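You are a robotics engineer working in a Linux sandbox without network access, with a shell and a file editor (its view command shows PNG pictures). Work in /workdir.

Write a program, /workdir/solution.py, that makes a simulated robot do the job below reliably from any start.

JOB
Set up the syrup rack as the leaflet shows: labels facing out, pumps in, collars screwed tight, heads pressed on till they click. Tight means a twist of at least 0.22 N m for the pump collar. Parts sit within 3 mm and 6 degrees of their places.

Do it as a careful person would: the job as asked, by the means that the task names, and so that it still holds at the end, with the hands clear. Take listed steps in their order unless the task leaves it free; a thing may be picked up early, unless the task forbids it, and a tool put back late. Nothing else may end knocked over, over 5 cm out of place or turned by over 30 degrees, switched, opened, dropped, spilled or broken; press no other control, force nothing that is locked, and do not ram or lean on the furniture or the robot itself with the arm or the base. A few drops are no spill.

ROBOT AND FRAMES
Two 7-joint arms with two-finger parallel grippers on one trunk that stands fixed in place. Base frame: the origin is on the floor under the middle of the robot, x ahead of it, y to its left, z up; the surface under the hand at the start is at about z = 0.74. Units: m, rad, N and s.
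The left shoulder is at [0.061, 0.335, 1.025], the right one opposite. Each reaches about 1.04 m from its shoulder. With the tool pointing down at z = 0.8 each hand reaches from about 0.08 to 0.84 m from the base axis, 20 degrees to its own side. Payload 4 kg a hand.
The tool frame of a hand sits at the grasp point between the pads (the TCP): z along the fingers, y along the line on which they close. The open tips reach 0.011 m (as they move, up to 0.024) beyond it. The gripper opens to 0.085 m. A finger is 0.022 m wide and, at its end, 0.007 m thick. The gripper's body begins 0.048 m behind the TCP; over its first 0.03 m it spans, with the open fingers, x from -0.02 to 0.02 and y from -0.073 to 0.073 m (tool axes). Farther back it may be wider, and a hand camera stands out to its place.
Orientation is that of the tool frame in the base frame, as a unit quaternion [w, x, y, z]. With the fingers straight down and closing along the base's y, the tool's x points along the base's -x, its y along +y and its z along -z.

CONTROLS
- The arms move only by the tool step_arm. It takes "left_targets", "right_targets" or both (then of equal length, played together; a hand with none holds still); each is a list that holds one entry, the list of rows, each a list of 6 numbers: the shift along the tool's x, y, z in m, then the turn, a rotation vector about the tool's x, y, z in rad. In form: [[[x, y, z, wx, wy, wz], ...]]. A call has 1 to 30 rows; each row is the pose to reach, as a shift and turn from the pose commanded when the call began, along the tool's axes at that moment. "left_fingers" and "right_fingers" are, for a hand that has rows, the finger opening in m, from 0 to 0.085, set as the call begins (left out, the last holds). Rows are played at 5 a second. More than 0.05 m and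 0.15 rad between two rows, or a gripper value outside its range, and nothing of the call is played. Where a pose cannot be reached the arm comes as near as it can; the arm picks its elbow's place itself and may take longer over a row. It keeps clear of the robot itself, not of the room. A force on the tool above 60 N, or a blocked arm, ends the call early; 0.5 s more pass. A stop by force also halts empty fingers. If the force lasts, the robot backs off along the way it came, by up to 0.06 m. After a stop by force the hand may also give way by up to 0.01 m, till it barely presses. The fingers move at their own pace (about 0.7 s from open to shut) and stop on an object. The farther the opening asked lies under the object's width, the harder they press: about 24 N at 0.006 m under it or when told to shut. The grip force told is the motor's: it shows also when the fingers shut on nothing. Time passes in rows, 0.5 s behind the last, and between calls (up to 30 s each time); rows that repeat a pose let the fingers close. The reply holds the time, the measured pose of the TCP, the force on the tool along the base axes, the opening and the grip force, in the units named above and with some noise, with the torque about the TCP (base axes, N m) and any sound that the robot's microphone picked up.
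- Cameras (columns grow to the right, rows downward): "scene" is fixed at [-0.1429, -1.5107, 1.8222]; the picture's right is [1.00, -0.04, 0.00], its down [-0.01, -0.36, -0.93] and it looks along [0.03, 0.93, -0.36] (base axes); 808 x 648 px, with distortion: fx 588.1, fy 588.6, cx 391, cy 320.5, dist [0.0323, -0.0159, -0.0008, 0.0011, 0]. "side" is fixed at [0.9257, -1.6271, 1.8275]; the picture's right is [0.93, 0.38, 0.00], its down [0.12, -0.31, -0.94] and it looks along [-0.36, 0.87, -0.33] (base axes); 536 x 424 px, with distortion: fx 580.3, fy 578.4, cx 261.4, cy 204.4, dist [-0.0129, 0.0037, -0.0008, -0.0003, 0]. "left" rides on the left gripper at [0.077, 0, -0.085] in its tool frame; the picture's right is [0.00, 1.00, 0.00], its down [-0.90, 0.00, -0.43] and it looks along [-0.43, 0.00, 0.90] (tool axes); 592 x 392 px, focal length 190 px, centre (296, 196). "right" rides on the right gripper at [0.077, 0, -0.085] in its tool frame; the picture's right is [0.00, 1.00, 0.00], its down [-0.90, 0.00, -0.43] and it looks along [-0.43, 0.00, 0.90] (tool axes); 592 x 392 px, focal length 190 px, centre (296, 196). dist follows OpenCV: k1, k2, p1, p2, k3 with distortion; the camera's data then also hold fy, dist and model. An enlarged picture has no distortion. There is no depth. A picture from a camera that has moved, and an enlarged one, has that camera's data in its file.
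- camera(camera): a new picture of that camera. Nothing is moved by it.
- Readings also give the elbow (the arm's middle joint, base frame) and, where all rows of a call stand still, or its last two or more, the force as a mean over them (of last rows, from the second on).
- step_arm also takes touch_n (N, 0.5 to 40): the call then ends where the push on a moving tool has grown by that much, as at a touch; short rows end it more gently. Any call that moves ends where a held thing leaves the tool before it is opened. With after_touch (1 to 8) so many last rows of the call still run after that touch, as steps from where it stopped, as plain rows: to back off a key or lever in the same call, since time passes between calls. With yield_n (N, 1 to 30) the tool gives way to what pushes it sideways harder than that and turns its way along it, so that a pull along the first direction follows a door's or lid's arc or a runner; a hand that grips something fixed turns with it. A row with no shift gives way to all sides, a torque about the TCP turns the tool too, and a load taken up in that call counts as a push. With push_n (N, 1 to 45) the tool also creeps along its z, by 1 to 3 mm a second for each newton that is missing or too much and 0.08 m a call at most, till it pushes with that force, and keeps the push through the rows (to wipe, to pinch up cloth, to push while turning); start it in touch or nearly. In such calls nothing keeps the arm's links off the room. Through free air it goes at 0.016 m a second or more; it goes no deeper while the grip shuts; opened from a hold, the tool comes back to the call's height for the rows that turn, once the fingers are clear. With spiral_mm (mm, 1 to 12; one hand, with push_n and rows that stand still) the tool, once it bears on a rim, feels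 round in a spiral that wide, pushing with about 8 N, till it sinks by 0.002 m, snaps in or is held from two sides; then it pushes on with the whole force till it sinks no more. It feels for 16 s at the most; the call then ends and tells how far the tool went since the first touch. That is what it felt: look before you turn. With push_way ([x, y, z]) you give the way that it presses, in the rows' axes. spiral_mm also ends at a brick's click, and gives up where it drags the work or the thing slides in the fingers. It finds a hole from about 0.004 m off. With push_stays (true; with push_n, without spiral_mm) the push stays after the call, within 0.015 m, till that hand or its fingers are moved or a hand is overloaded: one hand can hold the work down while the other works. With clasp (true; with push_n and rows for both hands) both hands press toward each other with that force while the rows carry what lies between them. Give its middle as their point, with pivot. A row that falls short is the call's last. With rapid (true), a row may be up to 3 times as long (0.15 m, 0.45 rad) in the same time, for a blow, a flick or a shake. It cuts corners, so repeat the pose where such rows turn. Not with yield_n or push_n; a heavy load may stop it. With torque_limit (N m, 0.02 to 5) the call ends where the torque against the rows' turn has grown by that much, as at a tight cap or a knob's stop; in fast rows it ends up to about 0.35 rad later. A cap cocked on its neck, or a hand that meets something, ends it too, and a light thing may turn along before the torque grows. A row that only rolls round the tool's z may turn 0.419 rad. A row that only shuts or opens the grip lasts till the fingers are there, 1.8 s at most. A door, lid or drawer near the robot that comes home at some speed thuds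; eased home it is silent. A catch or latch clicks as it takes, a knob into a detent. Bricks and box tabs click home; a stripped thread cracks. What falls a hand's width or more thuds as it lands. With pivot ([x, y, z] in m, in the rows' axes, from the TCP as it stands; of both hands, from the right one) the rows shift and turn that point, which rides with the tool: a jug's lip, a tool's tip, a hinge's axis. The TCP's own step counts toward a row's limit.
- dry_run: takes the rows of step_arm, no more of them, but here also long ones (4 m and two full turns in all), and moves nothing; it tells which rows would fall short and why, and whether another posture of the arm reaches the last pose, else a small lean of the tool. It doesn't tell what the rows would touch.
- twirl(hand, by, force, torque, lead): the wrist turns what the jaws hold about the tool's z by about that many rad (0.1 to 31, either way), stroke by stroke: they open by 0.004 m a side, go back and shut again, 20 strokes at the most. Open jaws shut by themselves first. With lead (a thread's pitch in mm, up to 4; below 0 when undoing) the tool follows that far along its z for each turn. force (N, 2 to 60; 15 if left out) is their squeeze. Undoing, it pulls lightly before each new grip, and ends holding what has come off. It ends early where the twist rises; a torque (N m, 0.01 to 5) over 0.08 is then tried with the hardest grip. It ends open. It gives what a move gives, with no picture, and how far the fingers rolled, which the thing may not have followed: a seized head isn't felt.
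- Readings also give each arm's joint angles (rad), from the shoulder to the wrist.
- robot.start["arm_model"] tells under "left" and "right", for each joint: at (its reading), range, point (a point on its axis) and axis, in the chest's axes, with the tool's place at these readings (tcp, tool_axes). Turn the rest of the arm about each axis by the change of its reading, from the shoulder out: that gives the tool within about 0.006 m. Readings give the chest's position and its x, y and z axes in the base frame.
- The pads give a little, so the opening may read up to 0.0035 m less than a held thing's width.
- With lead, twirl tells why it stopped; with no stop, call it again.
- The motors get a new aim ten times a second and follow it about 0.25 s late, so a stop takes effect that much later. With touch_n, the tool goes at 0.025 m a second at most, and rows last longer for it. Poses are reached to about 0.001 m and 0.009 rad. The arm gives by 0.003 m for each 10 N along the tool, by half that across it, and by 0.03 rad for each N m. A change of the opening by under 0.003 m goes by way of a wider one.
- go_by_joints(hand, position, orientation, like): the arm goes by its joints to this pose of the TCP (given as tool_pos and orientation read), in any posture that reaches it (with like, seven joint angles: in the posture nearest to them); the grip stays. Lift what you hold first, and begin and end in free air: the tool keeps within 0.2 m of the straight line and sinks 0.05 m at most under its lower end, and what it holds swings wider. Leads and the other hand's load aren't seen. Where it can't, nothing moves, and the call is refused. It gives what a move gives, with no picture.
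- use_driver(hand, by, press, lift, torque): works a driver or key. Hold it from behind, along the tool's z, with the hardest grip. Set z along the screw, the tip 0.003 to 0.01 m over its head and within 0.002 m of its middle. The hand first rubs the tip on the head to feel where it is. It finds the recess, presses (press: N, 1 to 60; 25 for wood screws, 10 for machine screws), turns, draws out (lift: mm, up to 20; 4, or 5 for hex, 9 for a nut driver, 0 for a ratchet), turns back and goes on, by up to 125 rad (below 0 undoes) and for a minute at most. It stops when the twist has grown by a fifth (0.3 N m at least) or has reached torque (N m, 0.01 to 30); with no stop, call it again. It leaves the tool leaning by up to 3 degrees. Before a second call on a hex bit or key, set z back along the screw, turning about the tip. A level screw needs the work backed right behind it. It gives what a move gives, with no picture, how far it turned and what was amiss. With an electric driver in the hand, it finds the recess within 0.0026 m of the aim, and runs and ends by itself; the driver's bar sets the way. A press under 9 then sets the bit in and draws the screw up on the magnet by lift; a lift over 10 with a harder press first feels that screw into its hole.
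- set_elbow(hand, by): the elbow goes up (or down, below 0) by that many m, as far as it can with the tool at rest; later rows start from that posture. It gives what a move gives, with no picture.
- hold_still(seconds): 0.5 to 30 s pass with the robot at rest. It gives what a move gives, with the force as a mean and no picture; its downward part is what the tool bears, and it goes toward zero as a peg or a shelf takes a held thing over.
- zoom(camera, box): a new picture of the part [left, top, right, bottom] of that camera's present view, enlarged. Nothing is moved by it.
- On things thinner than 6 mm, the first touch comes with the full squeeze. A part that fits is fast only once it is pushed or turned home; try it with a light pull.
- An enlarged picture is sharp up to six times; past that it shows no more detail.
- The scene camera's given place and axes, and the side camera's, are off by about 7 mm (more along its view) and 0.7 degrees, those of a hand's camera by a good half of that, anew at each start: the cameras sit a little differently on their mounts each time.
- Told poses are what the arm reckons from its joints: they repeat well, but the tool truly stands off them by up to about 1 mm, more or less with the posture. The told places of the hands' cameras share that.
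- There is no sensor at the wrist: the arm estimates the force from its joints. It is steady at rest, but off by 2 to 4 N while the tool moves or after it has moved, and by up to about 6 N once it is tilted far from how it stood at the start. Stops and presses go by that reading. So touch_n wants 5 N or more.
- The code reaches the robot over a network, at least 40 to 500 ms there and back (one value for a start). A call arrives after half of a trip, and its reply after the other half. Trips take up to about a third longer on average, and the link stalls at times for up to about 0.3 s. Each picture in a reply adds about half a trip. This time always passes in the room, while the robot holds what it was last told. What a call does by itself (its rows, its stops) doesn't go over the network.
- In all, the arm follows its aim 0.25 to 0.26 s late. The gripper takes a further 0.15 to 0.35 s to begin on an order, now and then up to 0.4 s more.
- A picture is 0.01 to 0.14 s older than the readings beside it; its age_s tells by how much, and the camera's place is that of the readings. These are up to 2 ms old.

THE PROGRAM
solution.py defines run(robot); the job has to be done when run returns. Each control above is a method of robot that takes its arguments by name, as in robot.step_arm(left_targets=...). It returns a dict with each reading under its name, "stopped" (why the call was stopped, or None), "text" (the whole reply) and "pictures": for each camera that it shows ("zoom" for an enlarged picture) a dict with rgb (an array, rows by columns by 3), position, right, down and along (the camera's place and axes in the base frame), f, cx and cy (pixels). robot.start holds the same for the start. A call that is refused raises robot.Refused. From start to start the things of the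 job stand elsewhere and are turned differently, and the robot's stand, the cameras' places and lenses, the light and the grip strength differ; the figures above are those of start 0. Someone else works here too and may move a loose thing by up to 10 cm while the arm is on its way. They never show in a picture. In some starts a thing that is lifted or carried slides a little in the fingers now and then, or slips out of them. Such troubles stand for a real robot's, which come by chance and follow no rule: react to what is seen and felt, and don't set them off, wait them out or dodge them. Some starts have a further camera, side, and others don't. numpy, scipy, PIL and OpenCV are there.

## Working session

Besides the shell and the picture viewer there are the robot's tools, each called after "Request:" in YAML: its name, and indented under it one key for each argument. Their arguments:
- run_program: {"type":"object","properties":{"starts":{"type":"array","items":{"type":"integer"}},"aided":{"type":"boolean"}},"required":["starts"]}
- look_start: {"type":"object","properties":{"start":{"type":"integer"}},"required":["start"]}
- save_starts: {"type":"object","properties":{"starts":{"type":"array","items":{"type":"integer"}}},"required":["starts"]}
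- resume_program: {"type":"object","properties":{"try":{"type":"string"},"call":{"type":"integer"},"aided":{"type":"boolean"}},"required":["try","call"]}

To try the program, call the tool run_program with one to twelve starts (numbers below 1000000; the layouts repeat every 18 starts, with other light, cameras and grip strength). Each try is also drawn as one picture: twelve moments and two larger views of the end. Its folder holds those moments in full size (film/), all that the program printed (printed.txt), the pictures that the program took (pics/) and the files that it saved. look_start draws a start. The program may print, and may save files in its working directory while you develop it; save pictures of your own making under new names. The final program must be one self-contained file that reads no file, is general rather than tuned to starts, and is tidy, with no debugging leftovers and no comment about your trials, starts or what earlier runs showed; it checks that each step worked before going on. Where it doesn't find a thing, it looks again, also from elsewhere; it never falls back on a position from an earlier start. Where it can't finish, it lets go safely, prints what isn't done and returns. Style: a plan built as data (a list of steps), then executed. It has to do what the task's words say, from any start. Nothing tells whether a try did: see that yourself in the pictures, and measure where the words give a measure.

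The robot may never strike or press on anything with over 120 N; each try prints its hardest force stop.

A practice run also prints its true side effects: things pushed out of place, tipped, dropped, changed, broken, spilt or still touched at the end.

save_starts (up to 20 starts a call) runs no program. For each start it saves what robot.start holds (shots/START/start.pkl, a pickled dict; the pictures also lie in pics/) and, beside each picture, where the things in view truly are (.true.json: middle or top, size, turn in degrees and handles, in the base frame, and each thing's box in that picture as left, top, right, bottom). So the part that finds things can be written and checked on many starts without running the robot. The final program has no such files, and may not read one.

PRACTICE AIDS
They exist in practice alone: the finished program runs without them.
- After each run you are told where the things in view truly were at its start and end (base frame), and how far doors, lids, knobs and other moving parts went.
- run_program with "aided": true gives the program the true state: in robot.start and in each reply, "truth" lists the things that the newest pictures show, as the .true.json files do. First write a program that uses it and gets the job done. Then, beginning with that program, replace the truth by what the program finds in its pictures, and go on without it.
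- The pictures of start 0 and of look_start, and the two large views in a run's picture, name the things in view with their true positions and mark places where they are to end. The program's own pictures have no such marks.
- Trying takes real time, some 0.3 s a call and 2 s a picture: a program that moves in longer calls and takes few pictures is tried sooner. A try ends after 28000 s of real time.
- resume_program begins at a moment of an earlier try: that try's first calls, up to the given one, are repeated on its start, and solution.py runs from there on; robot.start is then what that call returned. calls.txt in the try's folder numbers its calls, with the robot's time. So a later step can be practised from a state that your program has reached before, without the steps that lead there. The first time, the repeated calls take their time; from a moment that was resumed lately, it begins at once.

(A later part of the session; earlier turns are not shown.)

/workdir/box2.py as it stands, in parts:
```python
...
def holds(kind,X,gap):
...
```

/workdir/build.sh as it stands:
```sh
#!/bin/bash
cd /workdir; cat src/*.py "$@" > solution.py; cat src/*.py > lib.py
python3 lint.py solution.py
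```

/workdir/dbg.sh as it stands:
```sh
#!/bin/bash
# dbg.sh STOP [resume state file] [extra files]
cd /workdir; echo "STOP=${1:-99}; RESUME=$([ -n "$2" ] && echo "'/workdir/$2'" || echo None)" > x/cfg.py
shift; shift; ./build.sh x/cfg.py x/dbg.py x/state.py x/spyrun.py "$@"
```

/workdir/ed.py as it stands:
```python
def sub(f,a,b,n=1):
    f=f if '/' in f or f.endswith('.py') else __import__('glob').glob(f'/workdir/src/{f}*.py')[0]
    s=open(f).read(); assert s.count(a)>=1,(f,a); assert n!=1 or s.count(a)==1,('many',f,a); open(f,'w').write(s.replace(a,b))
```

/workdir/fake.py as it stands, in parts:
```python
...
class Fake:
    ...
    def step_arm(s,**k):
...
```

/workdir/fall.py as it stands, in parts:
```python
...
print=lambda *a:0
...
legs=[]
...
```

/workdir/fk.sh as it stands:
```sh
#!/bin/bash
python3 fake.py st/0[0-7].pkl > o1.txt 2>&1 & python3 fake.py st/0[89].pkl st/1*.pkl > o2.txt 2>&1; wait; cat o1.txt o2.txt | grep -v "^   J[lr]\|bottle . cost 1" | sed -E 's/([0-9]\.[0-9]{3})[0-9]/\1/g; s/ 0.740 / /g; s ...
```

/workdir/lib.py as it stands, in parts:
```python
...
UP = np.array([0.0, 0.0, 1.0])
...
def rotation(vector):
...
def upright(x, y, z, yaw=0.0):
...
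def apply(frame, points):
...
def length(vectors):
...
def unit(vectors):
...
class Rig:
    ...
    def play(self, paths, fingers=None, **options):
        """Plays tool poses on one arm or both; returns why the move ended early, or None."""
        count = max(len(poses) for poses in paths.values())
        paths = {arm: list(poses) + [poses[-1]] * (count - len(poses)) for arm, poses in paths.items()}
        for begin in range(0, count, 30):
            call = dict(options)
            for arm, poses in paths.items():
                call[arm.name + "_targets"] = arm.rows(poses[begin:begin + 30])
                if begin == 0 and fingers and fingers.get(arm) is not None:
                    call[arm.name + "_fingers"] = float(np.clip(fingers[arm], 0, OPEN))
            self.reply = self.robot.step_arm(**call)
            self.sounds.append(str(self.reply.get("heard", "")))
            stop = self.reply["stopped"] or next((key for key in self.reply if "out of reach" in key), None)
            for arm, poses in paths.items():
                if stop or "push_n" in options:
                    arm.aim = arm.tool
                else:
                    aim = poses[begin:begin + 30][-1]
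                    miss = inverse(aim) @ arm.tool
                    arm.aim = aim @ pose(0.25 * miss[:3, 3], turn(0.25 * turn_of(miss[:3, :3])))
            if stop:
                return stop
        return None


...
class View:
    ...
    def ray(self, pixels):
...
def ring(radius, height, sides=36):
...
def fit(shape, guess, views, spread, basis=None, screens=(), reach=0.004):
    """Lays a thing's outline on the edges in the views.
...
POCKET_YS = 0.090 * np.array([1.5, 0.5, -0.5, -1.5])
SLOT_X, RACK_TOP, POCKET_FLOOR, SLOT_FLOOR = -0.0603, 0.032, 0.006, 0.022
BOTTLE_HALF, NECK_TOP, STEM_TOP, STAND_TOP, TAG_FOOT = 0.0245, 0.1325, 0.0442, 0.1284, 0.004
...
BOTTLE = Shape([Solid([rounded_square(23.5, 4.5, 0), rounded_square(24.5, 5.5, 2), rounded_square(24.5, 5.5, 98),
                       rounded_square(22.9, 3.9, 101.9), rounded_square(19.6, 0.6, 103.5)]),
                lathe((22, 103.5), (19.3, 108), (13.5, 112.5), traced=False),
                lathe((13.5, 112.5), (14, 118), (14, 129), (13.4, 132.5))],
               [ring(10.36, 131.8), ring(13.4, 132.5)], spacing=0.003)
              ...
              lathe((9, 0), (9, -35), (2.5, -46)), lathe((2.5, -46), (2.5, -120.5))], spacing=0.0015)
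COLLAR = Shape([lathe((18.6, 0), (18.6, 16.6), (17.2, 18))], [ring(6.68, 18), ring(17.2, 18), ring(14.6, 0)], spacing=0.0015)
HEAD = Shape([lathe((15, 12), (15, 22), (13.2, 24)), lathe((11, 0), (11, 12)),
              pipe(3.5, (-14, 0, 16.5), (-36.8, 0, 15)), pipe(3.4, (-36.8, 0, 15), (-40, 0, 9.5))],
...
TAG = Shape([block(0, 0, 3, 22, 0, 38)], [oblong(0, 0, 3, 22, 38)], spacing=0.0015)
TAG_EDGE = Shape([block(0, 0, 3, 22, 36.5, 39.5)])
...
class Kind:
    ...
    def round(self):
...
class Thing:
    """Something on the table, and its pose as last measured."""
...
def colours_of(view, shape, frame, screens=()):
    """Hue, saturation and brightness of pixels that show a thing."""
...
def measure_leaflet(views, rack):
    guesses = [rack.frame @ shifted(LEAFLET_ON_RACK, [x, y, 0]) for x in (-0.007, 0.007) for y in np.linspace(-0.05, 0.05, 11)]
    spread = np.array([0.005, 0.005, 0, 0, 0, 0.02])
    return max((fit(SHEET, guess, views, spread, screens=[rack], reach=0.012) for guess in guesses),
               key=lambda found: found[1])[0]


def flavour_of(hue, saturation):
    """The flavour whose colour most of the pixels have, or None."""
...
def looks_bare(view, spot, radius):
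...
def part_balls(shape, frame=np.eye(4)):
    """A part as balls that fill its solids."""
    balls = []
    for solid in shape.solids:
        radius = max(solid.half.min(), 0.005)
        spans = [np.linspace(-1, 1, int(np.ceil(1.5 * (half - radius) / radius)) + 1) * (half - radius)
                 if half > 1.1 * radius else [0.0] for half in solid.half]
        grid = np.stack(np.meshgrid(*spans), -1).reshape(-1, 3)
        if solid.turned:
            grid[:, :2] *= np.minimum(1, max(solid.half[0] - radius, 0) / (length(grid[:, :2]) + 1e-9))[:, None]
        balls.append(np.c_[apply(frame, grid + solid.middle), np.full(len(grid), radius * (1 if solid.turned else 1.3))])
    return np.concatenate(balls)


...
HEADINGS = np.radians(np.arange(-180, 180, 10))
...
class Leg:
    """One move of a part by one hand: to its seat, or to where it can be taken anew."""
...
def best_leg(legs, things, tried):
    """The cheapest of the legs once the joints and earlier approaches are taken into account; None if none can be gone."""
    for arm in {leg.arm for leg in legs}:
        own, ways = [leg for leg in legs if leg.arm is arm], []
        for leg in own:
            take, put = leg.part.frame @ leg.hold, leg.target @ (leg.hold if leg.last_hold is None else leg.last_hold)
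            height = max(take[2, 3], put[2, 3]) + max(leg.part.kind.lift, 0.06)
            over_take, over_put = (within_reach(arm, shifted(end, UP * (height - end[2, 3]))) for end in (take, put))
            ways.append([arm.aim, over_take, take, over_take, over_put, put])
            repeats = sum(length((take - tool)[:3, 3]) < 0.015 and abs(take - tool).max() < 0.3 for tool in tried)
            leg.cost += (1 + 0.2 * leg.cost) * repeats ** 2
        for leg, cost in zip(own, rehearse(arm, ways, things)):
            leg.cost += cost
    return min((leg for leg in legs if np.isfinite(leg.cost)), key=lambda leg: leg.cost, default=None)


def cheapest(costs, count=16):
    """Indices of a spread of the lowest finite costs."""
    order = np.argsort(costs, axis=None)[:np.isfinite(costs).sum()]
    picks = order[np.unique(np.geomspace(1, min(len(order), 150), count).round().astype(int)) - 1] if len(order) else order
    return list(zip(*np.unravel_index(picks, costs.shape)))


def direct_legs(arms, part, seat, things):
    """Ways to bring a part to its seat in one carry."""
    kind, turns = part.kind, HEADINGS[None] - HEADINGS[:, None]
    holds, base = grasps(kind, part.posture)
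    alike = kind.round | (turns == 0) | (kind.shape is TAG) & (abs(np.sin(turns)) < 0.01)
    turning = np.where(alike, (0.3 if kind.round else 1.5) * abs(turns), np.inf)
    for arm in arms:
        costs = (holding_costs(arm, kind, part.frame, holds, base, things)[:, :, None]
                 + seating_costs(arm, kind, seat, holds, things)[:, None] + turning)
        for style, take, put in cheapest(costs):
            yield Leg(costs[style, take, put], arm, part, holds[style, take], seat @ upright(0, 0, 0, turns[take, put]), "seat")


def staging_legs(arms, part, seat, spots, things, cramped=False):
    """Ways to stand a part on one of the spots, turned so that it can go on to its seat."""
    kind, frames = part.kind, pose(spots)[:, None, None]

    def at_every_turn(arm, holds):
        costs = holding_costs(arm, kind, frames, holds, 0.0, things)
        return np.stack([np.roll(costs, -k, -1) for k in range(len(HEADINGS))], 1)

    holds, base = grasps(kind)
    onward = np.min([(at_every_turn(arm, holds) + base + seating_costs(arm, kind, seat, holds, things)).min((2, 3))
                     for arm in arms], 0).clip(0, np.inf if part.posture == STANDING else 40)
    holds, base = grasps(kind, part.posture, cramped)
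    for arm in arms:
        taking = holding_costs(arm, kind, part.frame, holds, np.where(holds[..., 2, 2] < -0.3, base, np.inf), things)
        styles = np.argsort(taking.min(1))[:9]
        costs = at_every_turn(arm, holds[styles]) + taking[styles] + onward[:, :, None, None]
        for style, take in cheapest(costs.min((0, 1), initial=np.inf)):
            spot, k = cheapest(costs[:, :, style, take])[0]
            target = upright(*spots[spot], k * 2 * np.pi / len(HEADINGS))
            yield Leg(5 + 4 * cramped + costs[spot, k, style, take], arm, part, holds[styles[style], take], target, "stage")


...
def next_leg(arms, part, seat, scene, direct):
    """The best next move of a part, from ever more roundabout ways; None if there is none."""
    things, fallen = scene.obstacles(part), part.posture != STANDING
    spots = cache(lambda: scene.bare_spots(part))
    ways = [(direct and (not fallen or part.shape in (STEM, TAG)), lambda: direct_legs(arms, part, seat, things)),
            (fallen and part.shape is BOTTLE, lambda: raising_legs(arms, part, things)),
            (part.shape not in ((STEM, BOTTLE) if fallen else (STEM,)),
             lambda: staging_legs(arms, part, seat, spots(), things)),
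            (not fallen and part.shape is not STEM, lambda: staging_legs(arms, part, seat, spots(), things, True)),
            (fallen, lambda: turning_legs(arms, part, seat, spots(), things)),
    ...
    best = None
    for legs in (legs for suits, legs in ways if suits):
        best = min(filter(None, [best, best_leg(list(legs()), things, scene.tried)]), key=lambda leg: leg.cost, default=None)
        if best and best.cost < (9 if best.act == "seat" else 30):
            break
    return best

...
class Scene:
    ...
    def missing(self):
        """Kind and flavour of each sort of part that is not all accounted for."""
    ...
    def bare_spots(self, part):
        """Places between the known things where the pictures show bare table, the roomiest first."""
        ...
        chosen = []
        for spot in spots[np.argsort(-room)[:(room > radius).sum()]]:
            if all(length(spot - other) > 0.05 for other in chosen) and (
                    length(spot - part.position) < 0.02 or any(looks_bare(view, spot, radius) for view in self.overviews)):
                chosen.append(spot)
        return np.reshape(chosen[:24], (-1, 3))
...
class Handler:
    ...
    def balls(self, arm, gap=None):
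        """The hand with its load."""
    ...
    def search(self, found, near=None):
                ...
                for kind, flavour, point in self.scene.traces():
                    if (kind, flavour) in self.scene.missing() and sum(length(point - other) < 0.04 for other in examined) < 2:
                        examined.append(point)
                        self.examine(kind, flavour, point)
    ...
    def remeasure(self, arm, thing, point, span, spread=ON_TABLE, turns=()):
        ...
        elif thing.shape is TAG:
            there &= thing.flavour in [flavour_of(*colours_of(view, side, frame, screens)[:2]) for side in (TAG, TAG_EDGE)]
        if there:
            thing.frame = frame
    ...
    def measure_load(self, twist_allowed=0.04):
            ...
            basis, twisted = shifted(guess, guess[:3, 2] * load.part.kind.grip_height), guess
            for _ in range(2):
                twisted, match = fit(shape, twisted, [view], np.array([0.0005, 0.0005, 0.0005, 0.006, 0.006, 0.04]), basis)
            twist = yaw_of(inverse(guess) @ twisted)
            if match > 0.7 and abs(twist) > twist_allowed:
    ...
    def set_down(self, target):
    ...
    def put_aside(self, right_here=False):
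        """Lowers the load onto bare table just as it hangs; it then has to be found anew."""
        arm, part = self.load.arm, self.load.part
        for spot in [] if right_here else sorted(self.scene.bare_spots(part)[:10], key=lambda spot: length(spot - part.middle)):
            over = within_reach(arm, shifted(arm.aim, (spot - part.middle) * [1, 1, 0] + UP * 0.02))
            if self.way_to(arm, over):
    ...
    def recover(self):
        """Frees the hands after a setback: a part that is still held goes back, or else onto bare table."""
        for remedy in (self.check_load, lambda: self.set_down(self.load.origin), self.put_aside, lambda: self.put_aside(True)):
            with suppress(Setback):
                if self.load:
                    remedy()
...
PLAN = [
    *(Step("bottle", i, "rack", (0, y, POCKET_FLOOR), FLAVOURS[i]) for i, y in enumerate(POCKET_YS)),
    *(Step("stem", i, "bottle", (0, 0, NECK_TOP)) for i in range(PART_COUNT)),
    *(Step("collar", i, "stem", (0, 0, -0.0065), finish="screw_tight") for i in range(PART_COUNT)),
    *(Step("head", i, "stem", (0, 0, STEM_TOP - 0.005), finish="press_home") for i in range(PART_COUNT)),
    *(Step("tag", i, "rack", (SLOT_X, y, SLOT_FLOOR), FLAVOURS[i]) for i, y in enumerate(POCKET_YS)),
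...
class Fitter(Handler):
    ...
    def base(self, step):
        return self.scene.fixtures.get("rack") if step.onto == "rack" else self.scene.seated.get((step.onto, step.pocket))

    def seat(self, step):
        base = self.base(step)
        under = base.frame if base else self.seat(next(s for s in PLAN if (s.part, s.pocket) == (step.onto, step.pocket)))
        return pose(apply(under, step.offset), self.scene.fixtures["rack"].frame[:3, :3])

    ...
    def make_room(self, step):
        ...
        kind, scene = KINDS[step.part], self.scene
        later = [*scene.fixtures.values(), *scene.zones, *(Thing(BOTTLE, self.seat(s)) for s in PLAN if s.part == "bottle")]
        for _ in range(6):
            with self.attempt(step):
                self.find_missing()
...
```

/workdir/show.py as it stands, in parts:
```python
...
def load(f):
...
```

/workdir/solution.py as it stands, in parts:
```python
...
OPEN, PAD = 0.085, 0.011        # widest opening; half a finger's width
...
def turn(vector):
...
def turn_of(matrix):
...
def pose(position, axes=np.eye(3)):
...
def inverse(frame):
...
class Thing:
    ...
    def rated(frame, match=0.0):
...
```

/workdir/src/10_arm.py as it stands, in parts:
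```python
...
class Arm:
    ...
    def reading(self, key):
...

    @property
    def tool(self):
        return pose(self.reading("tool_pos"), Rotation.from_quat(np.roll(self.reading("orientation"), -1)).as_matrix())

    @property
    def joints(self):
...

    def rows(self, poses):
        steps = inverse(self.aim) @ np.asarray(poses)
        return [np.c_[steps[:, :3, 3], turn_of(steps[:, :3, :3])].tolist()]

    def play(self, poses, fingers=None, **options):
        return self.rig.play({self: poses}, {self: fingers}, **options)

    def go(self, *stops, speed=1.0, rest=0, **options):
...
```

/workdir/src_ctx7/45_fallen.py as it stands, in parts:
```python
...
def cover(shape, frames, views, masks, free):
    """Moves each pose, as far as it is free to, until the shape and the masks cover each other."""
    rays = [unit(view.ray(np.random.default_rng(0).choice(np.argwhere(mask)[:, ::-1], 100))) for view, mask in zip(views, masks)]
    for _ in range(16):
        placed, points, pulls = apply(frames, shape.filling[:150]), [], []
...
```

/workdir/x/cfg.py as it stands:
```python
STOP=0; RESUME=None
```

```bash
cd /workdir && sed -n 50,62p src/45_fallen.py; sed -n 100,118p src/45_fallen.py; cat > t.py <<'E'
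from ed import sub
sub('35','SLOT_X, RACK_TOP, POCKET_FLOOR, SLOT_FLOOR = -0.0603, 0.032, 0.006, 0.022','SLOT_X, POCKET_FLOOR, SLOT_FLOOR = -0.0603, 0.006, 0.022')
sub('35','(17.2, 18))], [ring(6.68','(17.2, 18))],\n               [ring(6.68')
sub('40','''[x, y, 0]) for x in (-0.007''','''[x, y, 0])
               for x in (-0.007''')
sub('45','''    rays = [unit(view.ray(np.random.default_rng(0).choice(np.argwhere(mask)[:, ::-1], 100))) for view''','''    rays = [unit(view.ray(np.random.default_rng(0).choice(np.argwhere(mask)[:, ::-1], 100)))
            for view''')
sub('50','''        balls.append(np.c_[apply(frame, grid + solid.middle), np.full(len(grid), radius * (1 if solid.turned else 1.3))])
''','''        radii = np.full(len(grid), radius * (1 if solid.turned else 1.3))
        balls.append(np.c_[apply(frame, grid + solid.middle), radii])
''')
sub('55','The cheapest of the legs once the joints and earlier approaches are taken into account; None if none can be gone.','The cheapest leg once the joints and earlier approaches are taken into account; None if none can be gone.')
sub('55','''    picks = order[np.unique(np.geomspace(1, min(len(order), 150), count).round().astype(int)) - 1] if len(order) else order
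    return list(zip(*np.unravel_index(picks, costs.shape)))
''','''    ranks = np.unique(np.geomspace(1, np.clip(len(order), 1, 150), count).round().astype(int)) - 1
    return list(zip(*np.unravel_index(order[ranks[:len(order)]], costs.shape)))
''')
sub('55','''            yield Leg(costs[style, take, put], arm, part, holds[style, take], seat @ upright(0, 0, 0, turns[take, put]), "seat")
''','''            target = seat @ rotation(UP * turns[take, put])
            yield Leg(costs[style, take, put], arm, part, holds[style, take], target, "seat")
''')
sub('55','''            target = upright(*spots[spot], k * 2 * np.pi / len(HEADINGS))
            yield Leg(5 + 4 * cramped + costs[spot, k, style, take], arm, part, holds[styles[style], take], target, "stage")
''','''            hold, target = holds[styles[style], take], upright(*spots[spot], k * 2 * np.pi / len(HEADINGS))
            yield Leg(5 + 4 * cramped + costs[spot, k, style, take], arm, part, hold, target, "stage")
''')
sub('55','''        best = min(filter(None, [best, best_leg(list(legs()), things, scene.tried)]), key=lambda leg: leg.cost, default=None)
''','''        found = best_leg(list(legs()), things, scene.tried)
        best = min(filter(None, [best, found]), key=lambda leg: leg.cost, default=None)
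''')
sub('60','''            if all(length(spot - other) > 0.05 for other in chosen) and (
                    length(spot - part.position) < 0.02 or any(looks_bare(view, spot, radius) for view in self.overviews)):
''','''            if any(length(spot - other) <= 0.05 for other in chosen):
                continue
            if length(spot - part.position) < 0.02 or any(looks_bare(view, spot, radius) for view in self.overviews):
''')
sub('70','''                    if (kind, flavour) in self.scene.missing() and sum(length(point - other) < 0.04 for other in examined) < 2:
''','''                    looks = sum(length(point - other) < 0.04 for other in examined)
                    if (kind, flavour) in self.scene.missing() and looks < 2:
''')
sub('70','''            there &= thing.flavour in [flavour_of(*colours_of(view, side, frame, screens)[:2]) for side in (TAG, TAG_EDGE)]
''','''            there &= any(flavour_of(*colours_of(view, side, frame, screens)[:2]) == thing.flavour
                         for side in (TAG, TAG_EDGE))
''')
sub('70','''            for _ in range(2):
                twisted, match = fit(shape, twisted, [view], np.array([0.0005, 0.0005, 0.0005, 0.006, 0.006, 0.04]), basis)
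''','''            spread = np.array([0.0005, 0.0005, 0.0005, 0.006, 0.006, 0.04])
            for _ in range(2):
                twisted, match = fit(shape, twisted, [view], spread, basis)
''')
sub('70','''        for spot in [] if right_here else sorted(self.scene.bare_spots(part)[:10], key=lambda spot: length(spot - part.middle)):
''','''        spots = [] if right_here else self.scene.bare_spots(part)[:10]
        for spot in sorted(spots, key=lambda spot: length(spot - part.middle)):
''')
sub('70','''        for remedy in (self.check_load, lambda: self.set_down(self.load.origin), self.put_aside, lambda: self.put_aside(True)):
''','''        for remedy in (self.check_load, lambda: self.set_down(self.load.origin), self.put_aside,
                       lambda: self.put_aside(right_here=True)):
''')
sub('80','''        return self.scene.fixtures.get("rack") if step.onto == "rack" else self.scene.seated.get((step.onto, step.pocket))

    def seat(self, step):
        base = self.base(step)
        under = base.frame if base else self.seat(next(s for s in PLAN if (s.part, s.pocket) == (step.onto, step.pocket)))
''','''        """The thing that the step's part goes onto; None while that is not in its place."""
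        return self.scene.fixtures.get(step.onto) or self.scene.seated.get((step.onto, step.pocket))

    def seat(self, step):
        base, earlier = self.base(step), (s for s in PLAN if (s.part, s.pocket) == (step.onto, step.pocket))
        under = base.frame if base else self.seat(next(earlier))
''')
sub('80','''        later = [*scene.fixtures.values(), *scene.zones, *(Thing(BOTTLE, self.seat(s)) for s in PLAN if s.part == "bottle")]
''','''        later = [*scene.fixtures.values(), *scene.zones,
                 *(Thing(BOTTLE, self.seat(s)) for s in PLAN if s.part == "bottle")]
''')
sub('10','''            self.reply = self.robot.step_arm(**call)
''','''            try:
                self.reply = self.robot.step_arm(**call)
            except self.robot.Refused as refusal:
                return str(refusal)
''')
E
python3 t.py; cat fall.py | head -40; grep -n "\.force\b\|rig.play\|def play" src/*.py
```

```text
def meeting_point(views, pixels):
    across = [np.eye(3) - np.outer(ray, ray) for ray in (unit(view.ray(pixel)) for view, pixel in zip(views, pixels))]
    return np.linalg.solve(sum(across), sum(part @ view.eye for part, view in zip(across, views)))


def cover(shape, frames, views, masks, free):
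    """Moves each pose, as far as it is free to, until the shape and the masks cover each other."""
    rays = [unit(view.ray(np.random.default_rng(0).choice(np.argwhere(mask)[:, ::-1], 100))) for view, mask in zip(views, masks)]
    for _ in range(16):
        placed, points, pulls = apply(frames, shape.filling[:150]), [], []
        for view, ray in zip(views, rays):
            nearness = unit(placed - view.eye) @ ray.T
            for point, way in ((placed, ray[nearness.argmax(2)]),
        return max(TABLE_Z - apply(frame, shape.corners)[:, 2].min(), 0)

    def rated(frame, match=0.0):
        drawn = [silhouette(view, [Thing(shape, frame)]) & ground for view, ground in zip(views, grounds)]
        overlap = np.mean([np.count_nonzero(a & b) / np.count_nonzero(a | b) for a, b in zip(drawn, masks)])
        return match + overlap - 0.5 * (match < kind.match) - 50 * max(sunk(frame) - 0.003, 0), frame

    for free in (np.array([1, 1, 0, 0, 0, 1]), np.ones(6)):
        guesses = shifted(rests, (middle - apply(rests, shape.filling.mean(0))) * free[:3])
        field = [rated(frame) for frame in cover(shape, guesses, views, masks, free)]
        for count, reach in ((40, 0.007), (12, 0.005), (4, 0.003)):
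            field = [rated(*fit(shape, frame, views, free * [0.5, 0.5, 0.5, 20, 20, 15] * reach, pose(middle), things, reach))
                     for _, frame in sorted(field, key=lambda entry: -entry[0])[:count]]
        score, frame = max(field, key=lambda entry: entry[0])
        if score > record:
            best, record = shifted(frame, UP * sunk(frame)), score + 0.12
    if best is not None and shape is BOTTLE and tilt_of(best) > 0.8:
        return neck_up(views, best, things)
    return lettering_up(views[-1], best) if best is not None and shape is TAG else best
"""fall.py kind count seed: offline recovery planning for randomly fallen parts"""
import sys
_n=__name__; __name__='x'; exec(open('fake.py').read()); __name__=_n
print=lambda *a:0
kn,count,seed=sys.argv[1],int(sys.argv[2]),int(sys.argv[3]); kind=KINDS[kn]
def forget(old,sc,p):
    if legs[-1][1:5]=='drag': return
    p.frame=upright(*p.position[:2],TABLE_Z,yaw_of(p.frame)); p.label_votes=np.array([1.,0,0,0])
hook(Scene,'forget',forget)
legs=[]
def take2(old,f,leg,*a): legs.append('%s%s:%.0f/%.0f'%(leg.arm.name[0],leg.act[:5],leg.cost,np.degrees(np.arccos(-leg.hold[2,2])*np.sign(lean_of(leg.hold))))); return old(f,leg,*a)
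hook(Handler,'approach',take2)
def haul(f,leg):
    part.kind=BOTTLE_BY_BODY; leg.part=part
    try: f.stage(leg)
    finally: part.kind=kind
Handler.haul=haul
for n in range(seed,seed+count):
    rng=np.random.default_rng(n); i=list(KINDS).index(kn)*4+rng.integers(4); s=rng.choice([4,7,10,11,12,15])
    f=setup(Fitter(Fake()),f'runs/017_start{s}/s{i:02d}.pkl'); sc=f.scene; step=PLAN[i]; sc.overviews=[0]
    if not sc.loose(kind,step.flavour) or not f.base(step): continue
    part=sc.loose(kind,step.flavour)[0]; rack=sc.fixtures['rack'].position
    falls=[d for d in kind.falls if d!=ON_FOOT]
    while True:
        k=rng.integers(len(falls)); a=rng.uniform(); p=part.position*a+(1-a)*f.seat(step)[:3,3]+rng.normal(size=3)*.04
        on=abs(p[0]-rack[0]+.018)<.05 and abs(p[1]-rack[1])<.17
        fr=upright(p[0],p[1],TABLE_Z+.032*on,rng.uniform(0,7))@resting(kind.shape,falls[k])
        if clearance(shifted(fr,UP*.003),np.c_[np.r_[kind.shape.filling,kind.shape.corners],np.zeros(len(kind.shape.filling)+len(kind.shape.corners))],sc.obstacles(part))>0: break
    part.frame=fr; del out[:]; del legs[:]; t0=time.time(); m=part.middle-rack
    ok=f.carry_out(step)
    _print(n,'ok ' if ok else 'BAD',f's{s}.{i} f{k} ({m[0]*1e3:.0f},{m[1]*1e3:.0f},{m[2]*1e3:.0f}) z>{np.degrees(np.arctan2(fr[1,2],fr[0,2])):.0f}',*legs[:7],*[o[:40] for o in out if o.startswith(('SET','NOTK'))][:3],f'{time.time()-t0:.0f}s',flush=True)
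src/10_arm.py:103:    def play(self, poses, fingers=None, **options):
src/10_arm.py:104:        return self.rig.play({self: poses}, {self: fingers}, **options)
src/10_arm.py:182:    def play(self, paths, fingers=None, **options):
```

```bash
cd /workdir && cat > t.py <<'E'
from ed import sub
import re
s=open('src/10_arm.py').read(); i=s.index('\n    def play(self, paths'); open('src/10_arm.py','w').write(s[:i]+'\n')
sub('10','''    @property
    def force(self):
        return self.reading("ft_force")

''','')
sub('10','''    def rows(self, poses):
        steps = inverse(self.aim) @ np.asarray(poses)
        return [np.c_[steps[:, :3, 3], turn_of(steps[:, :3, :3])].tolist()]

    def play(self, poses, fingers=None, **options):
        return self.rig.play({self: poses}, {self: fingers}, **options)
''','''    def play(self, poses, fingers=None, **options):
        """Plays tool poses, one per row; returns why the move ended early, or None."""
        rig = self.rig
        for begin in range(0, len(poses), 30):
            part, call = np.asarray(poses[begin:begin + 30]), dict(options)
            rows = inverse(self.aim) @ part
            call[self.name + "_targets"] = [np.c_[rows[:, :3, 3], turn_of(rows[:, :3, :3])].tolist()]
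            if begin == 0 and fingers is not None:
                call[self.name + "_fingers"] = float(np.clip(fingers, 0, OPEN))
            try:
                rig.reply = rig.robot.step_arm(**call)
            except rig.robot.Refused as refusal:
                return str(refusal)
            rig.sounds.append(str(rig.reply.get("heard", "")))
            stop = rig.reply["stopped"] or next((key for key in rig.reply if "out of reach" in key), None)
            miss, given = inverse(part[-1]) @ self.tool, 1.0 if stop or "push_n" in options else 0.25
            self.aim = part[-1] @ pose(given * miss[:3, 3], turn(given * turn_of(miss[:3, :3])))
            if stop:
                return stop
        return None
''')
sub('45','''            field = [rated(*fit(shape, frame, views, free * [0.5, 0.5, 0.5, 20, 20, 15] * reach, pose(middle), things, reach))
''','''            spread = free * [0.5, 0.5, 0.5, 20, 20, 15] * reach
            field = [rated(*fit(shape, frame, views, spread, pose(middle), things, reach))
''')
E
python3 t.py; ./build.sh; python3 lint.py solution.py u; awk 'length>120' solution.py; python3 - <<'E'
import re
s=open('solution.py').read()
for n in sorted(set(re.findall(r'def (\w+)',s))):
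    if len(re.findall(r'\b'+n+r'\b',s))<2: print('unused def',n)
print('triple blank',len(re.findall(r'\n\n\n\n',s)), 'sections',[len(m)-1 for m in re.findall(r'(\n+)# -----',s)])
E
(python3 fall.py head 14 100 > o1.txt 2>&1; python3 fall.py tag 8 100 >> o1.txt 2>&1 )& (python3 fall.py collar 10 100 >o2.txt 2>&1; python3 fall.py bottle 6 100 >>o2.txt 2>&1; python3 fall.py stem 8 100 >>o2.txt 2>&1); wait; cat o1.txt o2.txt | cut -c1-150
```

```text
unused ['run']
unused def __str__
triple blank 1 sections [2, 2, 2, 2, 1, 3, 1, 2, 1, 2, 2]
100 ok  s15.15 f0 (46,-210,12) z>-43 rdrag:42/-168 rdrag:38/-164 rdrag:17/-168 rstage:13/-145 rstage:9/-42 rseat:1/24 10s
101 ok  s15.13 f0 (99,-240,12) z>-101 rseat:2/30 1s
102 ok  s4.13 f2 (-178,-184,11) z>-108 lseat:2/30 1s
103 ok  s7.14 f1 (-332,-159,11) z>-169 lstage:11/50 rseat:1/30 2s
104 ok  s15.14 f3 (98,-265,11) z>-148 lseat:2/30 2s
105 ok  s11.13 f4 (-118,-24,11) z>40 lseat:2/30 1s
106 ok  s15.14 f4 (76,-323,11) z>-146 lseat:2/30 2s
107 ok  s11.12 f2 (-350,-145,11) z>-17 lstage:10/50 lseat:2/30 2s
108 ok  s15.12 f1 (113,148,11) z>178 lseat:2/30 1s
109 ok  s11.14 f1 (-302,-74,11) z>-45 lstage:13/58 lseat:2/24 2s
110 ok  s15.14 f3 (57,-254,11) z>133 lseat:2/30 1s
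111 ok  s4.13 f3 (-109,-75,11) z>66 lseat:2/30 1s
113 ok  s4.13 f3 (-113,47,11) z>-55 lseat:2/30 2s
100 ok  s15.19 f0 (-127,9,3) z>-121 lseat:3/50 0s
101 ok  s15.17 f0 (-161,162,3) z>-37 lstage:12/90 lseat:3/50 1s
102 ok  s4.17 f0 (-117,61,3) z>-174 lseat:8/58 0s
103 ok  s7.18 f0 (-132,-142,3) z>-167 lstage:9/-50 lseat:3/48 NOTKEPT (0.6000 0.2085 1.0800 y90 t130.0 1s
104 ok  s15.18 f0 (-152,-32,3) z>-166 lseat:5/50 0s
105 ok  s11.17 f0 (-144,145,3) z>83 lseat:5/50 0s
106 ok  s15.18 f0 (-124,-66,3) z>31 lstage:14/-90 rseat:3/50 1s
107 ok  s11.16 f0 (-140,137,3) z>31 lseat:10/58 2s
100 ok  s15.11 f1 (-293,172,9) z>114 lstage:12/145 lstage:11/50 rseat:5/32 7s
101 ok  s15.9 f0 (-25,97,51) z>-87 ldrag:18/86 lstage:10/42 lseat:4/27 6s
102 ok  s4.9 f1 (-171,-14,9) z>-3 lstage:13/145 lseat:5/38 SETBACK the collar was not gripped 7s
103 ok  s7.10 f0 (-109,-10,19) z>116 rdrag:16/101 lstage:12/-42 rseat:5/32 5s
104 ok  s15.10 f1 (-100,145,9) z>106 lstage:16/-135 rseat:5/32 SETBACK the collar was not gripped 7s
105 ok  s11.9 f0 (-116,-75,19) z>-38 lstage:13/90 lstage:10/50 lseat:4/32 9s
106 ok  s15.10 f1 (-14,-2,41) z>-5 rseat:5/32 1s
107 ok  s11.8 f1 (-10,-92,41) z>167 lseat:4/27 2s
108 ok  s15.8 f1 (-63,160,41) z>-169 lstage:13/-135 rstage:12/-42 lseat:4/32 NOTKEPT (0.4710 0.4431 1.0800 y-130 t135 10s
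109 ok  s11.10 f1 (-131,105,9) z>83 lstage:13/145 lstage:11/50 lseat:5/27 9s
100 ok  s15.3 f0 (-115,211,25) z>-121 lraise:4/-42 lseat:3/24 SETBACK the bottle slipped straight down NOTKEPT (0.6182 0.3394 1.0800 y59 t156.0 0s
101 ok  s15.1 f0 (-69,318,25) z>-37 lraise:3/78 lseat:1/30 SETBACK the bottle slipped straight down 0s
102 ok  s4.1 f0 (9,95,56) z>39 lhaul:15/110 lraise:2/66 lseat:1/30 SETBACK the bottle slipped straight down 3s
103 ok  s7.2 f0 (-7,-63,57) z>42 rraise:8/110 rseat:0/30 SETBACK the bottle slipped straight down 0s
104 ok  s15.2 f0 (-115,279,25) z>-58 lraise:5/-78 lseat:2/30 SETBACK the bottle slipped straight down 1s
105 ok  s11.1 f0 (-27,423,25) z>83 lraise:4/90 lseat:1/30 SETBACK the bottle slipped straight down 0s
100 BAD s15.7 f0 (21,-255,10) z>-36 0s
101 ok  s15.5 f0 (-18,-211,10) z>162 rseat:1/42 1s
102 ok  s4.5 f0 (-63,-210,10) z>9 rseat:1/42 1s
103 ok  s7.6 f0 (-33,-193,10) z>-167 lseat:9/66 0s
104 ok  s15.6 f0 (-50,-103,42) z>-159 rstage:12/-66 lseat:2/50 3s
105 ok  s11.5 f0 (-46,-130,42) z>-137 lseat:2/50 0s
106 ok  s15.6 f0 (-55,-234,10) z>168 rseat:10/50 4s
107 ok  s11.4 f0 (-66,74,42) z>116 rseat:3/58 1s
```

```bash
cd /workdir && python3 - <<'E'
import glob
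for i,f in enumerate(sorted(glob.glob('src/*.py'))):
    s=open(f).read().strip('\n'); open(f,'w').write(('\n\n' if i else '')+s+'\n')
E
./build.sh; ./fk.sh | grep -i "not done\|Error\|SETBACK\|DRAG"; ./dbg.sh 99
```

```text
   collar r cost 24.1 lean 6 take 13 put 13 sway 34 DRAG(0.782 -0.253 y-0)(0.765 -0.212 y-0) 
   head l cost 19.4 lean 33 take -83 put -83 sway 10 DRAG(0.663 -0.055 y80)(0.621 -0.038 y80) 
```

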